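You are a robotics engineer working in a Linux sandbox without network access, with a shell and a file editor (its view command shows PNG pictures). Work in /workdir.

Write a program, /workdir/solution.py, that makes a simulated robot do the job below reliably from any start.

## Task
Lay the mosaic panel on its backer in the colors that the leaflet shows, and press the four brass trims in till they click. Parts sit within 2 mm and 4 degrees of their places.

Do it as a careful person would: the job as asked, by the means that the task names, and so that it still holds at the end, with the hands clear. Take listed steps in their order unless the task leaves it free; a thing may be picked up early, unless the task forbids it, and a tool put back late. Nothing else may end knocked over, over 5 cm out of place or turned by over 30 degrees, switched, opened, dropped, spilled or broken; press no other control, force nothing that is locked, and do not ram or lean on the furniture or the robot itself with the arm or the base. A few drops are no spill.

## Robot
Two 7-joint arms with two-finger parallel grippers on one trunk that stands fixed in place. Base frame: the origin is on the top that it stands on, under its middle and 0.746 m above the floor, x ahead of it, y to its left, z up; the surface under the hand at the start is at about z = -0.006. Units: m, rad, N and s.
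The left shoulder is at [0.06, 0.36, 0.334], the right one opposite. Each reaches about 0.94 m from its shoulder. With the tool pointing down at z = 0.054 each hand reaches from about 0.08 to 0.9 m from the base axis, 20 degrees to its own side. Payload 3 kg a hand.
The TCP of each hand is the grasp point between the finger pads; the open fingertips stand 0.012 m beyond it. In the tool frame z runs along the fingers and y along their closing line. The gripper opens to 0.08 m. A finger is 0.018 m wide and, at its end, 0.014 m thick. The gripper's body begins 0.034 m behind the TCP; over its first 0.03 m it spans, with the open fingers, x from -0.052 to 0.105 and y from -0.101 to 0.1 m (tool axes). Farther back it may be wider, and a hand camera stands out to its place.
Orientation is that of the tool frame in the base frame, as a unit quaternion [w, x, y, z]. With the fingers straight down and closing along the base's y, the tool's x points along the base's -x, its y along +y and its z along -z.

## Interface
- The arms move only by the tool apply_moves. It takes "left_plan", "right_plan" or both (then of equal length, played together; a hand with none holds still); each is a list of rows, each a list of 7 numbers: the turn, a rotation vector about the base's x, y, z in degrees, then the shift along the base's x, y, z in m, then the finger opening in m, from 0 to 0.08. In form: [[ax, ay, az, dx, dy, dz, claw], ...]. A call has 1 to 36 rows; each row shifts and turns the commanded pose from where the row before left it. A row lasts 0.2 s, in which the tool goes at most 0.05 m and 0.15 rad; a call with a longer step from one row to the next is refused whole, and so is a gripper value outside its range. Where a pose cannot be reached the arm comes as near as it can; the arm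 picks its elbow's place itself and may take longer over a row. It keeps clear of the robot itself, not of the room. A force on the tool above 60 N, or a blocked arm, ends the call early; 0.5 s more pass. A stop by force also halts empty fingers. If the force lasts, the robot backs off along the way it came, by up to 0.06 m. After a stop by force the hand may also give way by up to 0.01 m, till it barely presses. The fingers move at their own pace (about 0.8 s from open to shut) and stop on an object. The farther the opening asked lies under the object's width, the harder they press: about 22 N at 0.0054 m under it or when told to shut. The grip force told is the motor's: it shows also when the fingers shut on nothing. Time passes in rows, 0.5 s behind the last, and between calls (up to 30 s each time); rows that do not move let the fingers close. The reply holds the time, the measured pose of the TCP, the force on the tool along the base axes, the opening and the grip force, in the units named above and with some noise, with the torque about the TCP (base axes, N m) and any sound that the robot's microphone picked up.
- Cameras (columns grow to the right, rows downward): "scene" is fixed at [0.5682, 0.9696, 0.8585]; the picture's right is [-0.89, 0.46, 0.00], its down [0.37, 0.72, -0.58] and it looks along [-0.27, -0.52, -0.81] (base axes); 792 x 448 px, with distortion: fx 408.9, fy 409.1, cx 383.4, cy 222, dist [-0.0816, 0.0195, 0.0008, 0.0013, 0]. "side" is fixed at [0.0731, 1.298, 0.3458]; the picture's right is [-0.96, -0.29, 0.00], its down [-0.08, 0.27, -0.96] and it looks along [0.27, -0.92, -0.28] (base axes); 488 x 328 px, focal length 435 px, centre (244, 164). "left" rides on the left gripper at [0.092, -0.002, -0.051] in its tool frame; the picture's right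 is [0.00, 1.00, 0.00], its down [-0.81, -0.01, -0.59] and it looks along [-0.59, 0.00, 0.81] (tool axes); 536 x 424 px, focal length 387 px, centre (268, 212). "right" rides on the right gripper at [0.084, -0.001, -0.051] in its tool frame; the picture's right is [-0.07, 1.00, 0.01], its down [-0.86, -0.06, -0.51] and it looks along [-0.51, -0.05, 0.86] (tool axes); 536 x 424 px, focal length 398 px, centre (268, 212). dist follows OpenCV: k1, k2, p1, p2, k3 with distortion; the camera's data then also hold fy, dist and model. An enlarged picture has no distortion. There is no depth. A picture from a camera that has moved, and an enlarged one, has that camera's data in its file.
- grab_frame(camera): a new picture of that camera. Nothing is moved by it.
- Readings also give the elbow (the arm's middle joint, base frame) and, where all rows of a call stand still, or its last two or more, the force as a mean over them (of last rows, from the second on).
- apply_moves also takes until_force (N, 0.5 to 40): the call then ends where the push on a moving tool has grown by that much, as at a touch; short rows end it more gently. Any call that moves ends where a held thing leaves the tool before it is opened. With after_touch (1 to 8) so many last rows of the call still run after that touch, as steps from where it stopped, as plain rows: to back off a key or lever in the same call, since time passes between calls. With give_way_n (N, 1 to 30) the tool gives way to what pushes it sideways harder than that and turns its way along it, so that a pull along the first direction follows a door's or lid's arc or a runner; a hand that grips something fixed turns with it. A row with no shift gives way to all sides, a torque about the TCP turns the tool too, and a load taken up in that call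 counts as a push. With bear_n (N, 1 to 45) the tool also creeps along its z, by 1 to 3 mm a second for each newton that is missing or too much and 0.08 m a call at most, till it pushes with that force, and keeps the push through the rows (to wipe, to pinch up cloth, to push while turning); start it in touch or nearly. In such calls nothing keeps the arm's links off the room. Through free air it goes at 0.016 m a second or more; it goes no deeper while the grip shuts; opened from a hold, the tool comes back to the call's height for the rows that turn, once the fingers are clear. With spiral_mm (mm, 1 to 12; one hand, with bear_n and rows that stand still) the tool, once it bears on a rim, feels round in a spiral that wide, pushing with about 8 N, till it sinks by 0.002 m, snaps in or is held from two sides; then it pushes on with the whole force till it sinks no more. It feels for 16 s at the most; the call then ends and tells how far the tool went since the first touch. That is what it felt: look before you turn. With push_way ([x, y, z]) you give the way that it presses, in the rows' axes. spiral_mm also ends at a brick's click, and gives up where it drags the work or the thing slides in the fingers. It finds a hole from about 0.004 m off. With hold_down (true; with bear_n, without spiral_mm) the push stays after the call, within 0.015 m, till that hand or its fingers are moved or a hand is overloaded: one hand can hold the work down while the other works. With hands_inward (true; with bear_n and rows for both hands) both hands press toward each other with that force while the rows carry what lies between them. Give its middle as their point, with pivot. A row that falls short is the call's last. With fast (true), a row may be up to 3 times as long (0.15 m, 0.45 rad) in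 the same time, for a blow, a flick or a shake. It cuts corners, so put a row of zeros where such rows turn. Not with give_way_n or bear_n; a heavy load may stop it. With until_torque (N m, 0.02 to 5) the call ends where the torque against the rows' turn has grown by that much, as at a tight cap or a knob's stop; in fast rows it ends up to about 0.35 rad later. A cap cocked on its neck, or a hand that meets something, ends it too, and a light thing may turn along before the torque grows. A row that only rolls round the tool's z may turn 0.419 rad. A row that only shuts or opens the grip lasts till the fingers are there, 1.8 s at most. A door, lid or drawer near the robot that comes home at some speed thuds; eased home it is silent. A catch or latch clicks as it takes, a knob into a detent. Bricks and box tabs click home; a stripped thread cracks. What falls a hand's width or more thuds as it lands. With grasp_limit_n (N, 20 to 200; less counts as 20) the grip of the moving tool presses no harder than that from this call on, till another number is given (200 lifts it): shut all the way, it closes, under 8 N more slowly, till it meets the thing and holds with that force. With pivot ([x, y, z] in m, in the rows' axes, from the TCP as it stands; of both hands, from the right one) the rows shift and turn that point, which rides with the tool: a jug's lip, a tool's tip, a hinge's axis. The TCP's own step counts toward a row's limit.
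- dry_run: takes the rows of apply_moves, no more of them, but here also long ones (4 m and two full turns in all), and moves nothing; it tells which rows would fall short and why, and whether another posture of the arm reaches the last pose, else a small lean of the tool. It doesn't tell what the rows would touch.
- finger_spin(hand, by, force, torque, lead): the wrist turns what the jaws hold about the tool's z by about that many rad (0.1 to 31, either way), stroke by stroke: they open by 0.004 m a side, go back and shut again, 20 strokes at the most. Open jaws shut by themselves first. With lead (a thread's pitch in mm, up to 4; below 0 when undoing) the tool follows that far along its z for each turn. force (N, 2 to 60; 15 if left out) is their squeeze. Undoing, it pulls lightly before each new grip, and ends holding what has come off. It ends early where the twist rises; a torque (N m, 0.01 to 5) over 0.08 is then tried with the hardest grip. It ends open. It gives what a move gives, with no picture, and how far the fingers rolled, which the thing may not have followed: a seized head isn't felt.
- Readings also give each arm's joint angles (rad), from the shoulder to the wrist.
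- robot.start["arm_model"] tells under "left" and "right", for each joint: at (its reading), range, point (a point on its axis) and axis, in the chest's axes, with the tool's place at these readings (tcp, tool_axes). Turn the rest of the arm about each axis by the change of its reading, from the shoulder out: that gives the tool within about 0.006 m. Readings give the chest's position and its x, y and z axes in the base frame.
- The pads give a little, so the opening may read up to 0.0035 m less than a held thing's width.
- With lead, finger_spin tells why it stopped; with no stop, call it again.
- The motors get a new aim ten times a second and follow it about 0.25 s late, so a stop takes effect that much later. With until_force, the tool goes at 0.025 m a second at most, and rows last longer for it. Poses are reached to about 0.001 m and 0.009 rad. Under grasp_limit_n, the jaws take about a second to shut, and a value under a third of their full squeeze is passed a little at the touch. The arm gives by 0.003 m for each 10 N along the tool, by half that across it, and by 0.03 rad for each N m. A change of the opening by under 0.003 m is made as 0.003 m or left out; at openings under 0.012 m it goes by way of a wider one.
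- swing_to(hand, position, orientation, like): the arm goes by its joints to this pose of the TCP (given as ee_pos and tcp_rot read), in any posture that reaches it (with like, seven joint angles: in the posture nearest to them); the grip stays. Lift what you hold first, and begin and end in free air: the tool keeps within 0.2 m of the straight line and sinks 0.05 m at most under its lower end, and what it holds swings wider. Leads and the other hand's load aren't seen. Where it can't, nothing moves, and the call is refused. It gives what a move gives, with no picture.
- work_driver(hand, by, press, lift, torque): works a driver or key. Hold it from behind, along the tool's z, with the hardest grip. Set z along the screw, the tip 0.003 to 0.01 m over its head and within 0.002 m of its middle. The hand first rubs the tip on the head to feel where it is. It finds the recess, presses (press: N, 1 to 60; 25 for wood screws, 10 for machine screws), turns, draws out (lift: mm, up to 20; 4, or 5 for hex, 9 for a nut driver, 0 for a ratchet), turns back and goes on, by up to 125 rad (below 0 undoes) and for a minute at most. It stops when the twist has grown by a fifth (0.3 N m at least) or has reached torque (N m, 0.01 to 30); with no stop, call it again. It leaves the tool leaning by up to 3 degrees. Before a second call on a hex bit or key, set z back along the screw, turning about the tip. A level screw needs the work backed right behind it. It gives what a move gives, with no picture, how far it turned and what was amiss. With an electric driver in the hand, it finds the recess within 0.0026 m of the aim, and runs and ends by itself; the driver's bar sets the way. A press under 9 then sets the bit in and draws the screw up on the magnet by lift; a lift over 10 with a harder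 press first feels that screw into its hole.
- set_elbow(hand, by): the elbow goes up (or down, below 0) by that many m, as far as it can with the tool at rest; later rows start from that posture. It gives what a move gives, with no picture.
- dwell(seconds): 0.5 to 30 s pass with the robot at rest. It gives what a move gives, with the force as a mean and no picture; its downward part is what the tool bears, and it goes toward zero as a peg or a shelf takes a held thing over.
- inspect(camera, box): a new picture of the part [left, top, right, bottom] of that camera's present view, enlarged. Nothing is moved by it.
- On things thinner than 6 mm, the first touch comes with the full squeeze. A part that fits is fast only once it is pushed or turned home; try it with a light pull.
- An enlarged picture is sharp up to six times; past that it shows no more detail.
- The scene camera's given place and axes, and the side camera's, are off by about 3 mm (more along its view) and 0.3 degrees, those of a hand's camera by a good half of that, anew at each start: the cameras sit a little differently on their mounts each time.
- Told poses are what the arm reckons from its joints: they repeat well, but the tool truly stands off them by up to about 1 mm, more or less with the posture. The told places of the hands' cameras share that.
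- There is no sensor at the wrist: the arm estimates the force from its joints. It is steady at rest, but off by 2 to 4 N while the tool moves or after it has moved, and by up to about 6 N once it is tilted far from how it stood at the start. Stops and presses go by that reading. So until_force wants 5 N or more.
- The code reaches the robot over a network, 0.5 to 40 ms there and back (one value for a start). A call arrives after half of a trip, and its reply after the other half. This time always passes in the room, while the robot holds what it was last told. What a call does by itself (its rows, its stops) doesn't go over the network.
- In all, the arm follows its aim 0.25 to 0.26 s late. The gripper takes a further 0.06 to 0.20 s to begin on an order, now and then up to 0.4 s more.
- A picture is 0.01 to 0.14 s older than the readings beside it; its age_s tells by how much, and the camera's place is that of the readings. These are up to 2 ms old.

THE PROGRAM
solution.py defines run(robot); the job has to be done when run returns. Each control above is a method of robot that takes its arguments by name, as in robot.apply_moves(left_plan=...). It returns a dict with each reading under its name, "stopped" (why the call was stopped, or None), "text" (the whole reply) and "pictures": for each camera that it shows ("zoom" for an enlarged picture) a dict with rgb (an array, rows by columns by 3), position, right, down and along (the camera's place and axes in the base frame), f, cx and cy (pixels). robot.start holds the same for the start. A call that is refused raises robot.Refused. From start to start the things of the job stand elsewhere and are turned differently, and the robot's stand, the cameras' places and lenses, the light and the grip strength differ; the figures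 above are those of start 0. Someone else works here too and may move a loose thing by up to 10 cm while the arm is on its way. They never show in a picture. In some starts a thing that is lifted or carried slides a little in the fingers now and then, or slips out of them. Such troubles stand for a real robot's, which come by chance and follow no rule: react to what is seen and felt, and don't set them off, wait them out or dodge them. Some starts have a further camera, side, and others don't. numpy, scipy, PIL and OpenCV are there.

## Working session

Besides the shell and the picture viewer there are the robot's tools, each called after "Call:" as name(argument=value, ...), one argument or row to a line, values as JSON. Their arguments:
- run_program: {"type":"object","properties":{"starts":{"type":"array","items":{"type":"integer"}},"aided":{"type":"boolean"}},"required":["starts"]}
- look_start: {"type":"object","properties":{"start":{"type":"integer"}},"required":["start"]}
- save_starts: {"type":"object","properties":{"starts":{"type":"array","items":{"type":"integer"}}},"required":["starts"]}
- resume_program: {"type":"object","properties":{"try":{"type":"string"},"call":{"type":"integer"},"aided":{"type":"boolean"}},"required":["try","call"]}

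Start 0 reads:
time_s: 0.0
left_ee_pos: [0.192, 0.7586, 0.276]
left_tcp_rot: [0.0, -0.001, 1.0, 0.0]
left_ft_force: [0.0, 0.0, 0.0]
left_torque: [0.0, 0.0, 0.0]
left_gripper_width: 0.08
left_grasp_force: 0.0
left_joint angles: [-1.265, -0.312, 0.014, 2.562, 0.005, 0.892, -1.253]
left_elbow: [0.055, 0.3421, 0.6601]
right_ee_pos: [0.5581, 0.0475, 0.3295]
right_tcp_rot: [-0.004, -0.003, 1.0, 0.001]
right_ft_force: [0.0, 0.0, 0.0]
right_torque: [0.0, 0.0, 0.0]
right_gripper_width: 0.08
right_grasp_force: 0.1
right_joint angles: [0.634, 0.295, 0.058, 1.681, -0.012, 1.169, 0.688]
right_elbow: [0.195, -0.255, 0.612]
chest position: [0.0, 0.0, 0.3341]
chest axes: [[1.0, 0.0002, 0.0], [-0.0002, 1.0, 0.0], [0.0, 0.0, 1.0]]
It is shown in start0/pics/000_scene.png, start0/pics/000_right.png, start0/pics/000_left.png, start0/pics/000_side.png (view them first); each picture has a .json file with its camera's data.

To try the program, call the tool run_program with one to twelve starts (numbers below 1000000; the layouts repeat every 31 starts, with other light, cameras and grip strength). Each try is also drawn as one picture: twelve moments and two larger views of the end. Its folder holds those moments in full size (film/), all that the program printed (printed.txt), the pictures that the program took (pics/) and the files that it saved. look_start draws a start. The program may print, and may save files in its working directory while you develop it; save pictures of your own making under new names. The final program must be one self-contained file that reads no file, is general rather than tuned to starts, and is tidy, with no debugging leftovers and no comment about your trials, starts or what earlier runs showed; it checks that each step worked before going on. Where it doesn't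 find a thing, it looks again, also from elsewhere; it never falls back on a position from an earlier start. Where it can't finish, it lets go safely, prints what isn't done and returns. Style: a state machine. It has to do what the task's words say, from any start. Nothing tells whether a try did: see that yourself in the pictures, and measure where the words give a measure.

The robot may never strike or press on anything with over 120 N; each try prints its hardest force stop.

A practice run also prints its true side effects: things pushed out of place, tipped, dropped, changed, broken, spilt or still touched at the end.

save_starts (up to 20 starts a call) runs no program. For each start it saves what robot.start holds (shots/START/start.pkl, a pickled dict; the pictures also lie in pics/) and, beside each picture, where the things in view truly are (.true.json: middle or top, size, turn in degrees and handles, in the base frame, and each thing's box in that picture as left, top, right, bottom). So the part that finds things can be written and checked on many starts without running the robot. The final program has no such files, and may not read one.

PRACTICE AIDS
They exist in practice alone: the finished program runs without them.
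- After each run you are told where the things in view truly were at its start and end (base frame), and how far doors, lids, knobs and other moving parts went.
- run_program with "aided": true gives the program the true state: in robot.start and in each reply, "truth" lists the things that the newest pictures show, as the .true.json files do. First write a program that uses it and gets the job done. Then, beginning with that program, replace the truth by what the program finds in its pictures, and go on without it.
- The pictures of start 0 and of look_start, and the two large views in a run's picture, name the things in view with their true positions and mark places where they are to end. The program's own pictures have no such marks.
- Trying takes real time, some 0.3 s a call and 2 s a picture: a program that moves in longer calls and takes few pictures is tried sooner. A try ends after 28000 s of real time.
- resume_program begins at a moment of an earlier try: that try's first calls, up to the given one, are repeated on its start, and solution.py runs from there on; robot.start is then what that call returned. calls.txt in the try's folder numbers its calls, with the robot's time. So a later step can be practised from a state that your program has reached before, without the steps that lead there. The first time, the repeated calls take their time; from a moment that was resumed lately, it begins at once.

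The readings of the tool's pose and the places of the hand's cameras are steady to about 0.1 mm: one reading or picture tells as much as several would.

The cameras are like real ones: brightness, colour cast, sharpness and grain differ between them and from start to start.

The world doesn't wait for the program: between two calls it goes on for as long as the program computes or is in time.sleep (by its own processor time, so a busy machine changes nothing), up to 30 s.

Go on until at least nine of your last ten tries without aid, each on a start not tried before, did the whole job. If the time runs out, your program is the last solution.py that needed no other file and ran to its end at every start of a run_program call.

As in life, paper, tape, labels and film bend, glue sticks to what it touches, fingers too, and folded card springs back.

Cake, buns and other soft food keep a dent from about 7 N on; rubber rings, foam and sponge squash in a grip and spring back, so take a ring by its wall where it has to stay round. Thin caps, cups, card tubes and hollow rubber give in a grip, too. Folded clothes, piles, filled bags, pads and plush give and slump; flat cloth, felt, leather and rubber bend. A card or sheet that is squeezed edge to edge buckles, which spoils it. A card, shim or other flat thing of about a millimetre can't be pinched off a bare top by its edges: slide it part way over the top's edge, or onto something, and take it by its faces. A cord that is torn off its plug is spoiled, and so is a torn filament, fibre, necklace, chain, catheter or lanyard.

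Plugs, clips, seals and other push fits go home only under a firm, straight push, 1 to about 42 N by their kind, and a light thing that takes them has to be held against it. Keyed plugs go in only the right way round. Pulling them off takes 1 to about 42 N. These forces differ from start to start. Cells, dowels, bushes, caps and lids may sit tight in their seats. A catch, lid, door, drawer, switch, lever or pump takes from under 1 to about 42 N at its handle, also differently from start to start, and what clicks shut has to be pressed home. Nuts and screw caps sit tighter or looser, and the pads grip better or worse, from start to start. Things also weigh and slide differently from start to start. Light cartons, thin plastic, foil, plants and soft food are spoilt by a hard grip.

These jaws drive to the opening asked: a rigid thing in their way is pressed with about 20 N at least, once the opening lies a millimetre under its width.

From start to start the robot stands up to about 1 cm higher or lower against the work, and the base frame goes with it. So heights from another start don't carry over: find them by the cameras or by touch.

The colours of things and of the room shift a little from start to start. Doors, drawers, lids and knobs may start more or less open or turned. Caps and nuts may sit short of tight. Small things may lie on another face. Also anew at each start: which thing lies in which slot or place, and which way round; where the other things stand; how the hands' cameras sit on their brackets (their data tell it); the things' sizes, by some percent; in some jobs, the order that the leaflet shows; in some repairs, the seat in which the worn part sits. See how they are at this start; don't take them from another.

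```bash
cd /workdir; ls -laR . | head -60; for f in start0/pics/*.json; do echo $f; cat $f; echo; done; nproc; free -g
```

```text
.:
total 16
drwxr-xr-x  4 agent agent 4096 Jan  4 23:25 .
drwxr-xr-x 22 root  root  4096 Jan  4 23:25 ..
drwxr-xr-x  2 agent agent 4096 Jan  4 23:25 pics
drwxr-xr-x  3 agent agent 4096 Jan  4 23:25 start0

./pics:
total 8
drwxr-xr-x 2 agent agent 4096 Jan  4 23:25 .
drwxr-xr-x 4 agent agent 4096 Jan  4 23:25 ..

./start0:
total 12
drwxr-xr-x 3 agent agent 4096 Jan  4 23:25 .
drwxr-xr-x 4 agent agent 4096 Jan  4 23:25 ..
drwxr-xr-x 2 agent agent 4096 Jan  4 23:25 pics

./start0/pics:
total 1320
drwxr-xr-x 2 agent agent   4096 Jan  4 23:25 .
drwxr-xr-x 3 agent agent   4096 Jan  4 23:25 ..
-rw-r--r-- 1 agent agent    195 Jan  1  1970 000_left.json
-rw-r--r-- 1 agent agent 292816 Jan  1  1970 000_left.png
-rw-r--r-- 1 agent agent    197 Jan  1  1970 000_right.json
-rw-r--r-- 1 agent agent 263394 Jan  1  1970 000_right.png
-rw-r--r-- 1 agent agent    276 Jan  1  1970 000_scene.json
-rw-r--r-- 1 agent agent 484614 Jan  1  1970 000_scene.png
-rw-r--r-- 1 agent agent    196 Jan  1  1970 000_side.json
-rw-r--r-- 1 agent agent 274952 Jan  1  1970 000_side.png
start0/pics/000_left.json
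{"position": [0.0986, 0.7554, 0.3271], "right": [0.0021, 1.0, 0.0032], "down": [0.8075, -0.0036, 0.5898], "along": [0.5897, 0.0013, -0.8075], "f": 387.2, "cx": 268.0, "cy": 212.0, "age_s": 0.069}
start0/pics/000_right.json
{"position": [0.4759, 0.0468, 0.38], "right": [0.065, 0.9978, -0.0105], "down": [0.8627, -0.0509, 0.5033], "along": [0.5016, -0.0417, -0.8641], "f": 397.9, "cx": 268.0, "cy": 212.0, "age_s": 0.072}
start0/pics/000_scene.json
{"position": [0.5682, 0.9696, 0.8585], "right": [-0.8882, 0.4594, 0.0], "down": [0.3727, 0.7207, -0.5846], "along": [-0.2685, -0.5193, -0.8113], "f": 408.9, "cx": 383.4, "cy": 222.0, "fy": 409.1, "dist": [-0.0816, 0.0195, 0.0008, 0.0013, 0], "model": "radial", "age_s": 0.088}
start0/pics/000_side.json
{"position": [0.0731, 1.298, 0.3458], "right": [-0.9581, -0.2864, 0.0], "down": [-0.0815, 0.2724, -0.9587], "along": [0.2746, -0.9185, -0.2844], "f": 435.1, "cx": 244.0, "cy": 164.0, "age_s": 0.1}
2
               total        used        free      shared  buff/cache   available
Mem:               3           0           3           0           0           3
Swap:              0           0           0
```

View /workdir/start0/pics/000_scene.png

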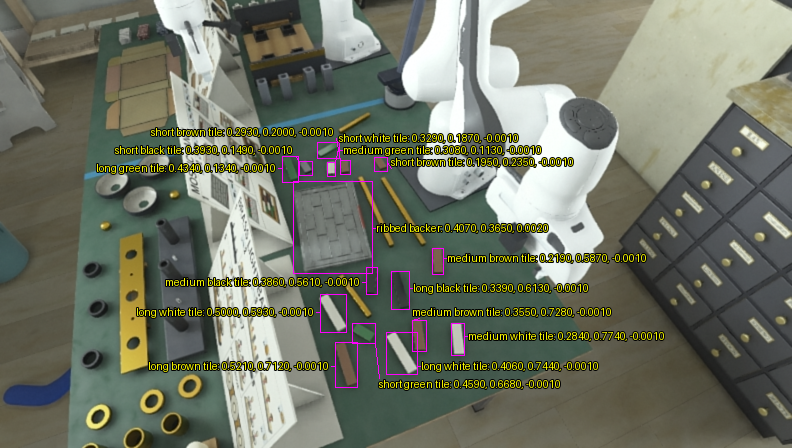

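View /workdir/start0/pics/000_right.png

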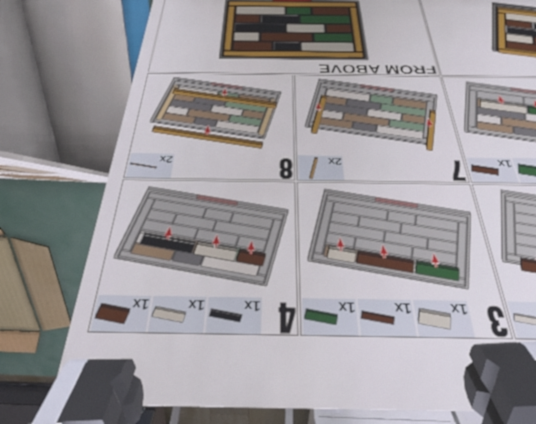

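View /workdir/start0/pics/000_left.png

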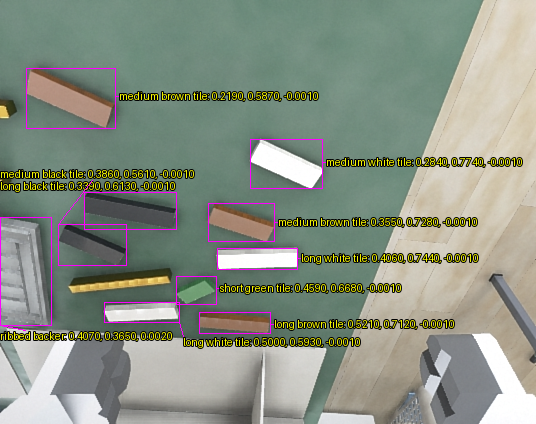

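View /workdir/start0/pics/000_side.png

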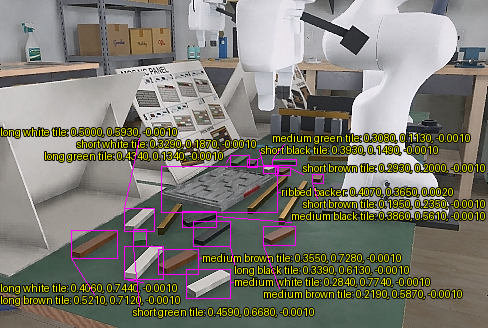

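Call:
save_starts(
  starts=[0,1,2,3,4,5,6,7,8,9,10,11],
)

```text
shots/0: start.pkl, pics/000_scene.true.json, pics/000_right.true.json, pics/000_left.true.json, pics/000_side.true.json
shots/1: start.pkl, pics/000_scene.true.json, pics/000_right.true.json, pics/000_left.true.json, pics/000_side.true.json
shots/2: start.pkl, pics/000_scene.true.json, pics/000_right.true.json, pics/000_left.true.json, pics/000_side.true.json
shots/3: start.pkl, pics/000_scene.true.json, pics/000_right.true.json, pics/000_left.true.json, pics/000_side.true.json
shots/4: start.pkl, pics/000_scene.true.json, pics/000_right.true.json, pics/000_left.true.json, pics/000_side.true.json
shots/5: start.pkl, pics/000_scene.true.json, pics/000_right.true.json, pics/000_left.true.json, pics/000_side.true.json
shots/6: start.pkl, pics/000_scene.true.json, pics/000_right.true.json, pics/000_left.true.json, pics/000_side.true.json
shots/7: start.pkl, pics/000_scene.true.json, pics/000_right.true.json, pics/000_left.true.json, pics/000_side.true.json
shots/8: start.pkl, pics/000_scene.true.json, pics/000_right.true.json, pics/000_left.true.json, pics/000_side.true.json
shots/9: start.pkl, pics/000_scene.true.json, pics/000_right.true.json, pics/000_left.true.json, pics/000_side.true.json
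shots/10: start.pkl, pics/000_scene.true.json, pics/000_right.true.json, pics/000_left.true.json, pics/000_side.true.json
shots/11: start.pkl, pics/000_scene.true.json, pics/000_right.true.json, pics/000_left.true.json, pics/000_side.true.json
```

Call:
look_start(
  start=1,
)

```text
time_s: 0.0
left_ee_pos: [0.555, 0.0223, 0.3171]
left_tcp_rot: [0.0, 0.001, 1.0, 0.0]
left_ft_force: [0.0, 0.0, 0.0]
left_torque: [0.0, 0.0, 0.0]
left_gripper_width: 0.08
left_grasp_force: 0.1
left_joint angles: [0.496, 0.166, 0.108, 1.895, -0.021, 1.08, 0.613]
left_elbow: [0.1729, 0.289, 0.6321]
right_ee_pos: [0.4512, -0.3311, 0.3042]
right_tcp_rot: [0.0, 0.001, 1.0, 0.001]
right_ft_force: [0.0, 0.0, 0.0]
right_torque: [0.0, 0.0, 0.0]
right_gripper_width: 0.08
right_grasp_force: 0.0
right_joint angles: [0.007, -0.445, 0.065, 2.601, 0.035, 0.984, 0.047]
right_elbow: [-0.0018, -0.3552, 0.6551]
chest position: [-0.0, -0.0, 0.3342]
chest axes: [[1.0, -0.0005, 0.0], [0.0005, 1.0, 0.0], [0.0, 0.0, 1.0]]
pictures: runs/002_start1/pics/000_scene.png, runs/002_start1/pics/000_right.png, runs/002_start1/pics/000_left.png, runs/002_start1/pics/000_side.png
```

```bash
cd /workdir; ls shots/0 shots/0/pics; cat shots/0/pics/000_scene.true.json; echo; python3 -c "
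import pickle
s=pickle.load(open('shots/0/start.pkl','rb'))
for k,v in s.items():
    if k=='pictures':
        for c,p in v.items(): print(c,{a:(b.shape if a=='rgb' else b) for a,b in p.items()})
    else: print(k,':',v)
"; python3 -c "import cv2,scipy,numpy,sys;print(cv2.__version__,scipy.__version__,numpy.__version__,sys.version)"; pip list 2>/dev/null
```

```text
shots/0:
pics
start.pkl

shots/0/pics:
000_left.json
000_left.png
000_left.true.json
000_right.json
000_right.png
000_right.true.json
000_scene.json
000_scene.png
000_scene.true.json
000_side.json
000_side.png
000_side.true.json
{"time_s": 0.0, "things": [{"name": "ribbed backer", "centre": [0.407, 0.365, 0.002], "size": [0.254, 0.165, 0.015], "yaw": -104.0, "tilt": 0, "foot_top_z": [-0.006, 0.009], "box": [293, 181, 372, 273]}, {"name": "long white tile", "centre": [0.406, 0.744, -0.001], "size": [0.091, 0.021, 0.009], "yaw": -88.0, "tilt": 0, "foot_top_z": [-0.006, 0.004], "box": [386, 332, 417, 374]}, {"name": "short black tile", "centre": [0.393, 0.149, -0.001], "size": [0.044, 0.021, 0.009], "yaw": -87.0, "tilt": 0, "foot_top_z": [-0.006, 0.004], "box": [299, 161, 312, 175]}, {"name": "medium brown tile", "centre": [0.355, 0.728, -0.001], "size": [0.067, 0.021, 0.009], "yaw": -113.0, "tilt": 0, "foot_top_z": [-0.006, 0.004], "box": [412, 320, 426, 351]}, {"name": "medium green tile", "centre": [0.308, 0.113, -0.001], "size": [0.067, 0.021, 0.009], "yaw": -167.0, "tilt": 0, "foot_top_z": [-0.006, 0.004], "box": [317, 142, 339, 158]}, {"name": "long brown tile", "centre": [0.521, 0.712, -0.001], "size": [0.091, 0.021, 0.009], "yaw": -98.0, "tilt": 0, "foot_top_z": [-0.006, 0.004], "box": [335, 342, 357, 387]}, {"name": "short white tile", "centre": [0.329, 0.187, -0.001], "size": [0.044, 0.021, 0.009], "yaw":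 -112.0, "tilt": 0, "foot_top_z": [-0.006, 0.004], "box": [327, 162, 335, 176]}, {"name": "short brown tile", "centre": [0.293, 0.2, -0.001], "size": [0.044, 0.021, 0.009], "yaw": -107.0, "tilt": 0, "foot_top_z": [-0.006, 0.004], "box": [340, 160, 350, 174]}, {"name": "medium white tile", "centre": [0.284, 0.774, -0.001], "size": [0.067, 0.021, 0.009], "yaw": -117.0, "tilt": 0, "foot_top_z": [-0.006, 0.004], "box": [451, 323, 464, 355]}, {"name": "long black tile", "centre": [0.339, 0.613, -0.001], "size": [0.091, 0.021, 0.009], "yaw": 76.0, "tilt": 0, "foot_top_z": [-0.006, 0.004], "box": [391, 271, 409, 309]}, {"name": "long green tile", "centre": [0.434, 0.134, -0.001], "size": [0.091, 0.021, 0.009], "yaw": 85.0, "tilt": 0, "foot_top_z": [-0.006, 0.004], "box": [282, 156, 298, 182]}, {"name": "medium black tile", "centre": [0.386, 0.561, -0.001], "size": [0.067, 0.021, 0.009], "yaw": -123.0, "tilt": 0, "foot_top_z": [-0.006, 0.004], "box": [366, 267, 377, 294]}, {"name": "short brown tile", "centre": [0.195, 0.235, -0.001], "size": [0.044, 0.021, 0.009], "yaw": -92.0, "tilt": 0, "foot_top_z": [-0.006, 0.004], "box": [374, 157, 387, 171]}, {"name": "medium brown tile", "centre": [0.219, 0.587, -0.001], "size": [0.067, 0.021, 0.009], "yaw": -118.0, "tilt": 0, "foot_top_z": [-0.006, 0.004], "box": [432, 248, 443, 274]}, {"name": "short green tile", "centre": [0.459, 0.668, -0.001], "size": [0.044, 0.021, 0.009], "yaw": 121.0, "tilt": 0, "foot_top_z": [-0.006, 0.004], "box": [352, 323, 375, 343]}, {"name": "long white tile", "centre": [0.5, 0.593, -0.001], "size": [0.091, 0.021, 0.009], "yaw": 94.0, "tilt": 0, "foot_top_z": [-0.006, 0.004], "box": [320, 294, 346, 332]}]}
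stopped : None
text : time_s: 0.0
left_ee_pos: [0.192, 0.7586, 0.276]
left_tcp_rot: [0.0, -0.001, 1.0, 0.0]
left_ft_force: [0.0, 0.0, 0.0]
left_torque: [0.0, 0.0, 0.0]
left_gripper_width: 0.08
left_grasp_force: 0.0
left_joint angles: [-1.265, -0.312, 0.014, 2.562, 0.005, 0.892, -1.253]
left_elbow: [0.055, 0.3421, 0.6601]
right_ee_pos: [0.5581, 0.0475, 0.3295]
right_tcp_rot: [-0.004, -0.003, 1.0, 0.001]
right_ft_force: [0.0, 0.0, 0.0]
right_torque: [0.0, 0.0, 0.0]
right_gripper_width: 0.08
right_grasp_force: 0.1
right_joint angles: [0.634, 0.295, 0.058, 1.681, -0.012, 1.169, 0.688]
right_elbow: [0.195, -0.255, 0.612]
chest position: [0.0, 0.0, 0.3341]
chest axes: [[1.0, 0.0002, 0.0], [-0.0002, 1.0, 0.0], [0.0, 0.0, 1.0]]
time_s : 0.0
left_ee_pos : [0.192, 0.7586, 0.276]
left_tcp_rot : [0.0, -0.001, 1.0, 0.0]
left_ft_force : [0.0, 0.0, 0.0]
left_torque : [0.0, 0.0, 0.0]
left_gripper_width : 0.08
left_grasp_force : 0.0
left_joint angles : [-1.265, -0.312, 0.014, 2.562, 0.005, 0.892, -1.253]
left_elbow : [0.055, 0.3421, 0.6601]
right_ee_pos : [0.5581, 0.0475, 0.3295]
right_tcp_rot : [-0.004, -0.003, 1.0, 0.001]
right_ft_force : [0.0, 0.0, 0.0]
right_torque : [0.0, 0.0, 0.0]
right_gripper_width : 0.08
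right_grasp_force : 0.1
right_joint angles : [0.634, 0.295, 0.058, 1.681, -0.012, 1.169, 0.688]
right_elbow : [0.195, -0.255, 0.612]
chest position : [0.0, 0.0, 0.3341]
chest axes : [[1.0, 0.0002, 0.0], [-0.0002, 1.0, 0.0], [0.0, 0.0, 1.0]]
scene {'position': array([0.5682, 0.9696, 0.8585]), 'right': array([-0.8882,  0.4594,  0.    ]), 'down': array([ 0.3727,  0.7207, -0.5846]), 'along': array([-0.2685, -0.5193, -0.8113]), 'f': 408.9, 'cx': 383.4, 'cy': 222.0, 'fy': 409.1, 'dist': array([-0.0816,  0.0195,  0.0008,  0.0013,  0.    ]), 'model': 'radial', 'age_s': 0.088, 'rgb': (448, 792, 3)}
right {'position': array([0.4759, 0.0468, 0.38  ]), 'right': array([ 0.065 ,  0.9978, -0.0105]), 'down': array([ 0.8627, -0.0509,  0.5033]), 'along': array([ 0.5016, -0.0417, -0.8641]), 'f': 397.9, 'cx': 268.0, 'cy': 212.0, 'age_s': 0.072, 'rgb': (424, 536, 3)}
left {'position': array([0.0986, 0.7554, 0.3271]), 'right': array([0.0021, 1.    , 0.0032]), 'down': array([ 0.8075, -0.0036,  0.5898]), 'along': array([ 0.5897,  0.0013, -0.8075]), 'f': 387.2, 'cx': 268.0, 'cy': 212.0, 'age_s': 0.069, 'rgb': (424, 536, 3)}
side {'position': array([0.0731, 1.298 , 0.3458]), 'right': array([-0.9581, -0.2864,  0.    ]), 'down': array([-0.0815,  0.2724, -0.9587]), 'along': array([ 0.2746, -0.9185, -0.2844]), 'f': 435.1, 'cx': 244.0, 'cy': 164.0, 'age_s': 0.1, 'rgb': (328, 488, 3)}
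arm_model : {'left': {'at': [-1.26501, -0.31276, 0.01449, 2.56232, 0.00576, 0.89204, -1.25367], 'range': [[-2.86234, 2.86234], [-1.72788, 1.72788], [-2.86234, 2.86234], [0.10472, 3.03687], [-2.86234, 2.86234], [-0.57596, 3.12414], [-3.64774, 2.07694]], 'point': [[0.06, 0.36, 0.0], [0.06, 0.36, 0.0], [0.0307, 0.2673, 0.3007], [0.0555, 0.3418, 0.3261], [0.165, 0.6749, 0.1492], [0.165, 0.6749, 0.1492], [0.1923, 0.7586, 0.0422]], 'axis': [[0.0, 0.0, -1.0], [-0.9536, 0.3011, 0.0], [0.0926, 0.2934, -0.9515], [-0.9493, 0.3143, 0.0045], [-0.2419, -0.7397, 0.6279], [-0.9505, 0.3109, 0.0], [0.0, 0.0001, 1.0]], 'slides': [False, False, False, False, False, False, False], 'tcp': [0.1923, 0.7586, -0.0578], 'tool_axes': [[-1.0, -0.001, 0.0], [-0.001, 1.0, -0.0001], [0.0, -0.0001, -1.0]]}, 'right': {'at': [0.63355, 0.29583, 0.05707, 1.68058, -0.01257, 1.16972, 0.68783], 'range': [[-2.86234, 2.86234], [-1.72788, 1.72788], [-2.86234, 2.86234], [0.10472, 3.03687], [-2.86234, 2.86234], [-0.57596, 3.12414], [-3.64774, 2.07694]], 'point': [[0.06, -0.36, 0.0], [0.06, -0.36, 0.0], [0.1342, -0.3055, 0.3023], [0.1949, -0.255, 0.2783], [0.4918, -0.0092, 0.2028], [0.4918, -0.0092, 0.2028], [0.5589, 0.0471, 0.0954]], 'axis': [[0.0, 0.0, 1.0], [-0.592, 0.8059, 0.0], [0.2349, 0.1726, 0.9566], [-0.6351, 0.7723, 0.0166], [0.7057, 0.5888, -0.3941], [-0.639, 0.7692, 0.0051], [-0.0063, 0.0014, -1.0]], 'slides': [False, False, False, False, False, False, False], 'tcp': [0.5582, 0.0473, -0.0046], 'tool_axes': [[-1.0, -0.0053, 0.0063], [-0.0053, 1.0, 0.0014], [-0.0063, 0.0014, -1.0]]}}
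4.12.0 1.16.1 2.3.5 3.13.15 (main, Aug  5 2026, 12:25:43) [GCC 15.3.0]
```

View /workdir/runs/002_start1/pics/000_scene.png

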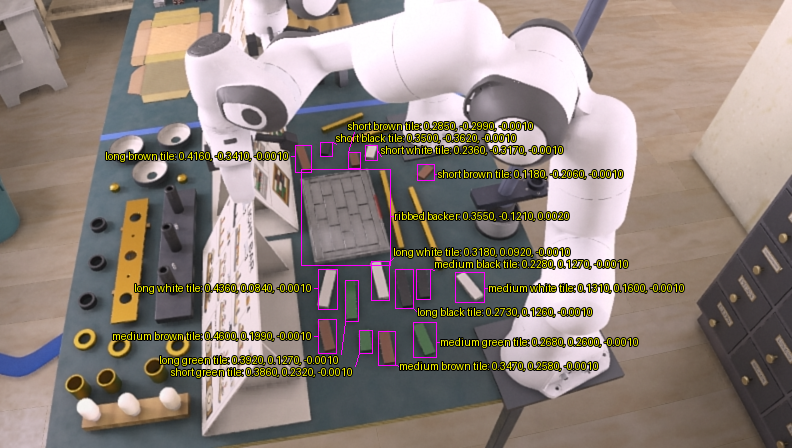

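Call:
save_starts(
  starts=[12,13,14,15,16,17,18,19,20],
)

```text
shots/12: start.pkl, pics/000_scene.true.json, pics/000_right.true.json, pics/000_left.true.json, pics/000_side.true.json
shots/13: start.pkl, pics/000_scene.true.json, pics/000_right.true.json, pics/000_left.true.json, pics/000_side.true.json
shots/14: start.pkl, pics/000_scene.true.json, pics/000_right.true.json, pics/000_left.true.json, pics/000_side.true.json
shots/15: start.pkl, pics/000_scene.true.json, pics/000_right.true.json, pics/000_left.true.json, pics/000_side.true.json
shots/16: start.pkl, pics/000_scene.true.json, pics/000_right.true.json, pics/000_left.true.json, pics/000_side.true.json
shots/17: start.pkl, pics/000_scene.true.json, pics/000_right.true.json, pics/000_left.true.json, pics/000_side.true.json
shots/18: start.pkl, pics/000_scene.true.json, pics/000_right.true.json, pics/000_left.true.json, pics/000_side.true.json
shots/19: start.pkl, pics/000_scene.true.json, pics/000_right.true.json, pics/000_left.true.json, pics/000_side.true.json
shots/20: start.pkl, pics/000_scene.true.json, pics/000_right.true.json, pics/000_left.true.json, pics/000_side.true.json
```

```bash
cd /workdir; cat > ov.py <<'E'
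import pickle,json,glob,numpy as np,cv2,os
ims=[]
for n in range(31):
    if not os.path.exists(f'shots/{n}'): continue
    s=pickle.load(open(f'shots/{n}/start.pkl','rb'))
    th={}
    for f in glob.glob(f'shots/{n}/pics/*.true.json'):
        for t in json.load(open(f))['things']:
            th[(t['name'],tuple(t.get('centre',t.get('top',[0]))))]=t
    b=[t for t in th.values() if 'backer' in t['name']]
    tl=[t for t in th.values() if 'tile' in t['name']]
    oth=[t for t in th.values() if 'tile' not in t['name'] and 'backer' not in t['name']]
    c=np.array([t['centre'] for t in tl])
    print(n,list(s['pictures']),'B',[(x['centre'],x['size'],x['yaw'],x['foot_top_z']) for x in b],len(tl),c.min(0)[:2],c.max(0)[:2],sorted(set(tuple(t['size']) for t in tl)),set(t['tilt'] for t in tl),[o['name'] for o in oth])
    print('    L',s['left_ee_pos'],s['left_tcp_rot'],'R',s['right_ee_pos'],s['right_tcp_rot'],'scene',s['pictures']['scene']['position'],s['pictures']['scene']['rgb'].shape,s['pictures']['left']['rgb'].shape, s['pictures']['left']['f'],s['pictures']['right']['f'])
    im=s['pictures']['scene']['rgb'][:,:,::-1].copy()
    im=cv2.resize(im,(792,448))
    cv2.putText(im,str(n),(10,30),0,1,(0,0,255),2)
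    ims.append(im)
while len(ims)%6: ims.append(ims[0]*0)
for k in range(0,len(ims),6):
    cv2.imwrite(f'ov{k//6}.png',np.vstack([np.hstack(ims[k+2*i:k+2*i+2]) for i in range(3)]))
E
python3 ov.py
```

```text
0 ['scene', 'right', 'left', 'side'] B [([0.407, 0.365, 0.002], [0.254, 0.165, 0.015], -104.0, [-0.006, 0.009])] 15 [0.195 0.113] [0.521 0.774] [(0.044, 0.021, 0.009), (0.067, 0.021, 0.009), (0.091, 0.021, 0.009)] {0} []
    L [0.192, 0.7586, 0.276] [0.0, -0.001, 1.0, 0.0] R [0.5581, 0.0475, 0.3295] [-0.004, -0.003, 1.0, 0.001] scene [0.5682 0.9696 0.8585] (448, 792, 3) (424, 536, 3) 387.2 397.9
1 ['scene', 'right', 'left', 'side'] B [([0.355, -0.121, 0.002], [0.271, 0.177, 0.016], -93.0, [-0.006, 0.01])] 15 [ 0.118 -0.362] [0.46 0.26] [(0.047, 0.023, 0.01), (0.072, 0.023, 0.01), (0.097, 0.023, 0.01)] {0} []
    L [0.555, 0.0223, 0.3171] [0.0, 0.001, 1.0, 0.0] R [0.4512, -0.3311, 0.3042] [0.0, 0.001, 1.0, 0.001] scene [0.4958 0.7959 1.0567] (448, 792, 3) (424, 536, 3) 369.5 334.4
2 ['scene', 'right', 'left', 'side'] B [([0.361, 0.415, -0.002], [0.274, 0.178, 0.016], -90.0, [-0.01, 0.006])] 15 [0.12  0.177] [0.426 0.807] [(0.048, 0.023, 0.01), (0.073, 0.023, 0.01), (0.098, 0.023, 0.01)] {0} []
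    L [0.069, 0.78, 0.3144] [0.0, 0.0, 1.0, 0.001] R [0.5275, 0.0284, 0.2924] [0.0, 0.0, 1.0, 0.001] scene [0.5213 1.1305 0.7888] (448, 792, 3) (424, 536, 3) 329.5 389.0
3 ['scene', 'right', 'left', 'side'] B [([0.405, 0.46, 0.007], [0.291, 0.189, 0.017], -95.0, [-0.001, 0.016])] 15 [0.155 0.231] [0.514 0.835] [(0.051, 0.024, 0.011), (0.077, 0.024, 0.011), (0.104, 0.024, 0.011)] {0} []
    L [0.0685, 0.7795, 0.2999] [0.0, 0.0, 1.0, 0.0] R [0.5503, 0.0703, 0.2596] [0.0, 0.0, 1.0, 0.0] scene [-1.0000e-04  1.3038e+00  6.4330e-01] (448, 792, 3) (424, 536, 3) 349.0 332.6
4 ['scene', 'right', 'left', 'side'] B [([0.372, -0.099, 0.0], [0.265, 0.172, 0.015], -92.0, [-0.008, 0.008])] 15 [ 0.168 -0.33 ] [0.468 0.316] [(0.046, 0.022, 0.01), (0.07, 0.022, 0.01), (0.094, 0.022, 0.01)] {0} []
    L [0.5115, 0.1499, 0.3023] [0.0, 0.001, 1.0, 0.0] R [0.5234, -0.2625, 0.2442] [0.0, 0.001, 1.0, 0.0] scene [0.2832 0.6736 0.7505] (448, 792, 3) (424, 536, 3) 385.9 358.1
5 ['scene', 'right', 'left', 'side'] B [([0.375, 0.04, 0.005], [0.26, 0.169, 0.015], -96.0, [-0.003, 0.013])] 15 [ 0.192 -0.213] [0.511 0.449] [(0.045, 0.022, 0.009), (0.069, 0.022, 0.009), (0.093, 0.022, 0.009)] {0} []
    L [0.5857, 0.3754, 0.328] [0.0, 0.0, 1.0, 0.0] R [0.6671, -0.1166, 0.2773] [0.001, -0.001, 1.0, -0.001] scene [0.2883 0.758  0.8099] (448, 792, 3) (424, 536, 3) 332.8 374.9
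6 ['scene', 'right', 'left', 'side'] B [([0.369, -0.094, -0.002], [0.256, 0.166, 0.015], -98.0, [-0.009, 0.006])] 15 [ 0.117 -0.364] [0.45  0.283] [(0.045, 0.021, 0.009), (0.068, 0.021, 0.009), (0.091, 0.021, 0.009)] {0} []
    L [0.5672, 0.3133, 0.2304] [0.001, 0.0, 1.0, 0.0] R [0.5943, -0.245, 0.2757] [0.0, 0.0, 1.0, 0.0] scene [ 0.3674 -0.7034  0.8738] (448, 792, 3) (424, 536, 3) 332.7 355.2
7 ['scene', 'right', 'left', 'side'] B [([0.37, -0.079, 0.006], [0.292, 0.19, 0.017], -89.0, [-0.003, 0.014])] 15 [ 0.081 -0.306] [0.453 0.286] [(0.051, 0.024, 0.011), (0.078, 0.024, 0.011), (0.104, 0.024, 0.011)] {0} []
    L [0.6007, 0.1882, 0.2769] [-0.001, 0.001, 1.0, 0.001] R [0.5488, -0.2969, 0.299] [0.0, 0.0, 1.0, 0.0] scene [ 0.3225 -0.6923  0.8333] (448, 792, 3) (424, 536, 3) 319.6 351.5
8 ['scene', 'right', 'left', 'side'] B [([0.404, 0.4, 0.004], [0.284, 0.185, 0.017], -95.0, [-0.004, 0.012])] 15 [0.197 0.148] [0.513 0.785] [(0.05, 0.024, 0.01), (0.075, 0.024, 0.01), (0.101, 0.024, 0.01)] {0} []
    L [0.3567, 0.4819, 0.3045] [0.0, 0.0, 1.0, 0.0] R [0.5295, 0.0834, 0.2918] [0.0, 0.0, 1.0, 0.0] scene [-0.093  1.148  0.666] (448, 792, 3) (424, 536, 3) 382.1 401.9
9 ['scene', 'right', 'left', 'side'] B [([0.355, -0.058, 0.005], [0.271, 0.176, 0.016], -88.0, [-0.003, 0.013])] 15 [ 0.043 -0.424] [0.42  0.328] [(0.047, 0.023, 0.01), (0.072, 0.023, 0.01), (0.096, 0.023, 0.01)] {0} []
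    L [0.5455, 0.3121, 0.288] [0.0, 0.002, 1.0, -0.001] R [0.6152, -0.2228, 0.3303] [0.0, 0.001, 1.0, 0.0] scene [ 0.4554 -0.6669  0.8637] (448, 792, 3) (424, 536, 3) 352.1 399.1
10 ['scene', 'right', 'left', 'side'] B [([0.348, -0.124, 0.006], [0.269, 0.175, 0.016], -94.0, [-0.002, 0.014])] 15 [ 0.145 -0.348] [0.462 0.269] [(0.047, 0.022, 0.01), (0.071, 0.022, 0.01), (0.096, 0.022, 0.01)] {0} []
    L [0.4851, -0.0103, 0.3339] [0.0, -0.001, 1.0, -0.001] R [0.3824, -0.4032, 0.331] [0.0, -0.001, 1.0, 0.0] scene [0.1936 0.6628 0.736 ] (448, 792, 3) (424, 536, 3) 368.9 392.7
11 ['scene', 'right', 'left', 'side'] B [([0.377, -0.051, 0.002], [0.277, 0.18, 0.016], -80.0, [-0.006, 0.01])] 15 [ 0.099 -0.333] [0.483 0.336] [(0.048, 0.023, 0.01), (0.073, 0.023, 0.01), (0.099, 0.023, 0.01)] {0} []
    L [0.6614, 0.0917, 0.2606] [0.0, 0.0, 1.0, 0.0] R [0.4403, -0.3354, 0.2911] [0.001, 0.001, 1.0, -0.002] scene [ 0.2586 -0.8037  0.6807] (448, 792, 3) (424, 536, 3) 377.7 365.8
12 ['scene', 'right', 'left', 'side'] B [([0.395, 0.396, 0.006], [0.281, 0.183, 0.016], -92.0, [-0.003, 0.014])] 15 [0.112 0.039] [0.488 0.759] [(0.049, 0.024, 0.01), (0.075, 0.024, 0.01), (0.1, 0.024, 0.01)] {0} []
    L [0.069, 0.78, 0.3093] [0.0, 0.0, 1.0, 0.0] R [0.4838, 0.0339, 0.2723] [0.0, 0.0, 1.0, 0.0] scene [0.8118 0.4941 0.9192] (448, 792, 3) (424, 536, 3) 397.0 398.5
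13 ['scene', 'right', 'left', 'side'] B [([0.35, 0.116, 0.002], [0.276, 0.18, 0.016], -90.0, [-0.006, 0.01])] 15 [ 0.118 -0.134] [0.449 0.509] [(0.048, 0.023, 0.01), (0.073, 0.023, 0.01), (0.098, 0.023, 0.01)] {0} []
    L [0.4821, 0.435, 0.323] [0.0, 0.0, 1.0, 0.0] R [0.5625, 0.0146, 0.2454] [0.0, 0.0, 1.0, 0.0] scene [ 0.2696 -0.6515  0.6166] (448, 792, 3) (424, 536, 3) 370.0 390.8
14 ['scene', 'right', 'left', 'side'] B [([0.4, 0.397, -0.001], [0.292, 0.19, 0.017], -94.0, [-0.01, 0.007])] 15 [0.125 0.174] [0.509 0.793] [(0.051, 0.024, 0.011), (0.078, 0.024, 0.011), (0.104, 0.024, 0.011)] {0} []
    L [0.0686, 0.7799, 0.3265] [0.0, 0.0, 1.0, 0.0] R [0.5338, 0.0703, 0.2737] [0.0, 0.0, 1.0, 0.0] scene [0.4746 1.1894 0.6434] (448, 792, 3) (424, 536, 3) 386.8 352.8
15 ['scene', 'right', 'left', 'side'] B [([0.376, -0.034, 0.004], [0.267, 0.174, 0.016], -91.0, [-0.004, 0.011])] 15 [ 0.115 -0.253] [0.456 0.341] [(0.047, 0.022, 0.01), (0.071, 0.022, 0.01), (0.095, 0.022, 0.01)] {0} []
    L [0.6138, 0.1032, 0.2659] [-0.001, 0.0, 1.0, 0.0] R [0.4366, -0.3458, 0.304] [-0.001, 0.0, 1.0, 0.0] scene [ 0.1334 -0.7158  0.6696] (448, 792, 3) (424, 536, 3) 364.5 383.6
16 ['scene', 'right', 'left', 'side'] B [([0.379, -0.037, 0.002], [0.276, 0.18, 0.016], -84.0, [-0.006, 0.01])] 15 [ 0.047 -0.31 ] [0.461 0.34 ] [(0.048, 0.023, 0.01), (0.073, 0.023, 0.01), (0.098, 0.023, 0.01)] {0} []
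    L [0.5451, 0.2753, 0.3119] [0.0, -0.001, 1.0, -0.001] R [0.6285, -0.1409, 0.2983] [0.001, 0.0, 1.0, 0.0] scene [ 0.5472 -0.5692  0.8594] (448, 792, 3) (424, 536, 3) 321.3 388.5
17 ['scene', 'right', 'left', 'side'] B [([0.373, -0.022, 0.001], [0.279, 0.181, 0.016], -97.0, [-0.007, 0.009])] 15 [ 0.121 -0.227] [0.49  0.389] [(0.049, 0.023, 0.01), (0.074, 0.023, 0.01), (0.099, 0.023, 0.01)] {0} []
    L [0.5977, 0.2456, 0.3242] [0.0, 0.0, 1.0, 0.0] R [0.5201, -0.1777, 0.2827] [0.0, 0.0, 1.0, 0.0] scene [0.4002 0.7156 0.7512] (448, 792, 3) (424, 536, 3) 337.5 364.9
18 ['scene', 'right', 'left', 'side'] B [([0.385, -0.044, 0.0], [0.292, 0.19, 0.017], -96.0, [-0.008, 0.009])] 15 [ 0.088 -0.311] [0.497 0.367] [(0.051, 0.024, 0.011), (0.077, 0.024, 0.011), (0.104, 0.024, 0.011)] {0} []
    L [0.5333, 0.2754, 0.3321] [0.0, 0.0, 1.0, 0.0] R [0.5379, -0.2309, 0.3115] [0.0, 0.0, 1.0, 0.0] scene [0.3443 1.0358 0.9928] (448, 792, 3) (424, 536, 3) 320.8 319.9
19 ['scene', 'right', 'left', 'side'] B [([0.393, -0.099, 0.003], [0.284, 0.185, 0.016], -96.0, [-0.005, 0.011])] 15 [ 0.179 -0.454] [0.467 0.305] [(0.049, 0.024, 0.01), (0.075, 0.024, 0.01), (0.101, 0.024, 0.01)] {0} []
    L [0.635, 0.103, 0.2353] [0.0, 0.0, 1.0, 0.0] R [0.4726, -0.3401, 0.2699] [0.0, 0.0, 1.0, 0.0] scene [ 0.2718 -0.8952  0.6286] (448, 792, 3) (424, 536, 3) 388.0 328.6
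20 ['scene', 'right', 'left', 'side'] B [([0.381, -0.061, 0.005], [0.278, 0.181, 0.016], -85.0, [-0.003, 0.013])] 15 [ 0.127 -0.34 ] [0.463 0.319] [(0.048, 0.023, 0.01), (0.074, 0.023, 0.01), (0.099, 0.023, 0.01)] {0} []
    L [0.5576, 0.4023, 0.2552] [0.001, 0.0, 1.0, 0.0] R [0.588, -0.1252, 0.2357] [0.0, -0.001, 1.0, 0.0] scene [ 0.3052 -1.0872  0.9925] (448, 792, 3) (424, 536, 3) 374.1 339.7
```

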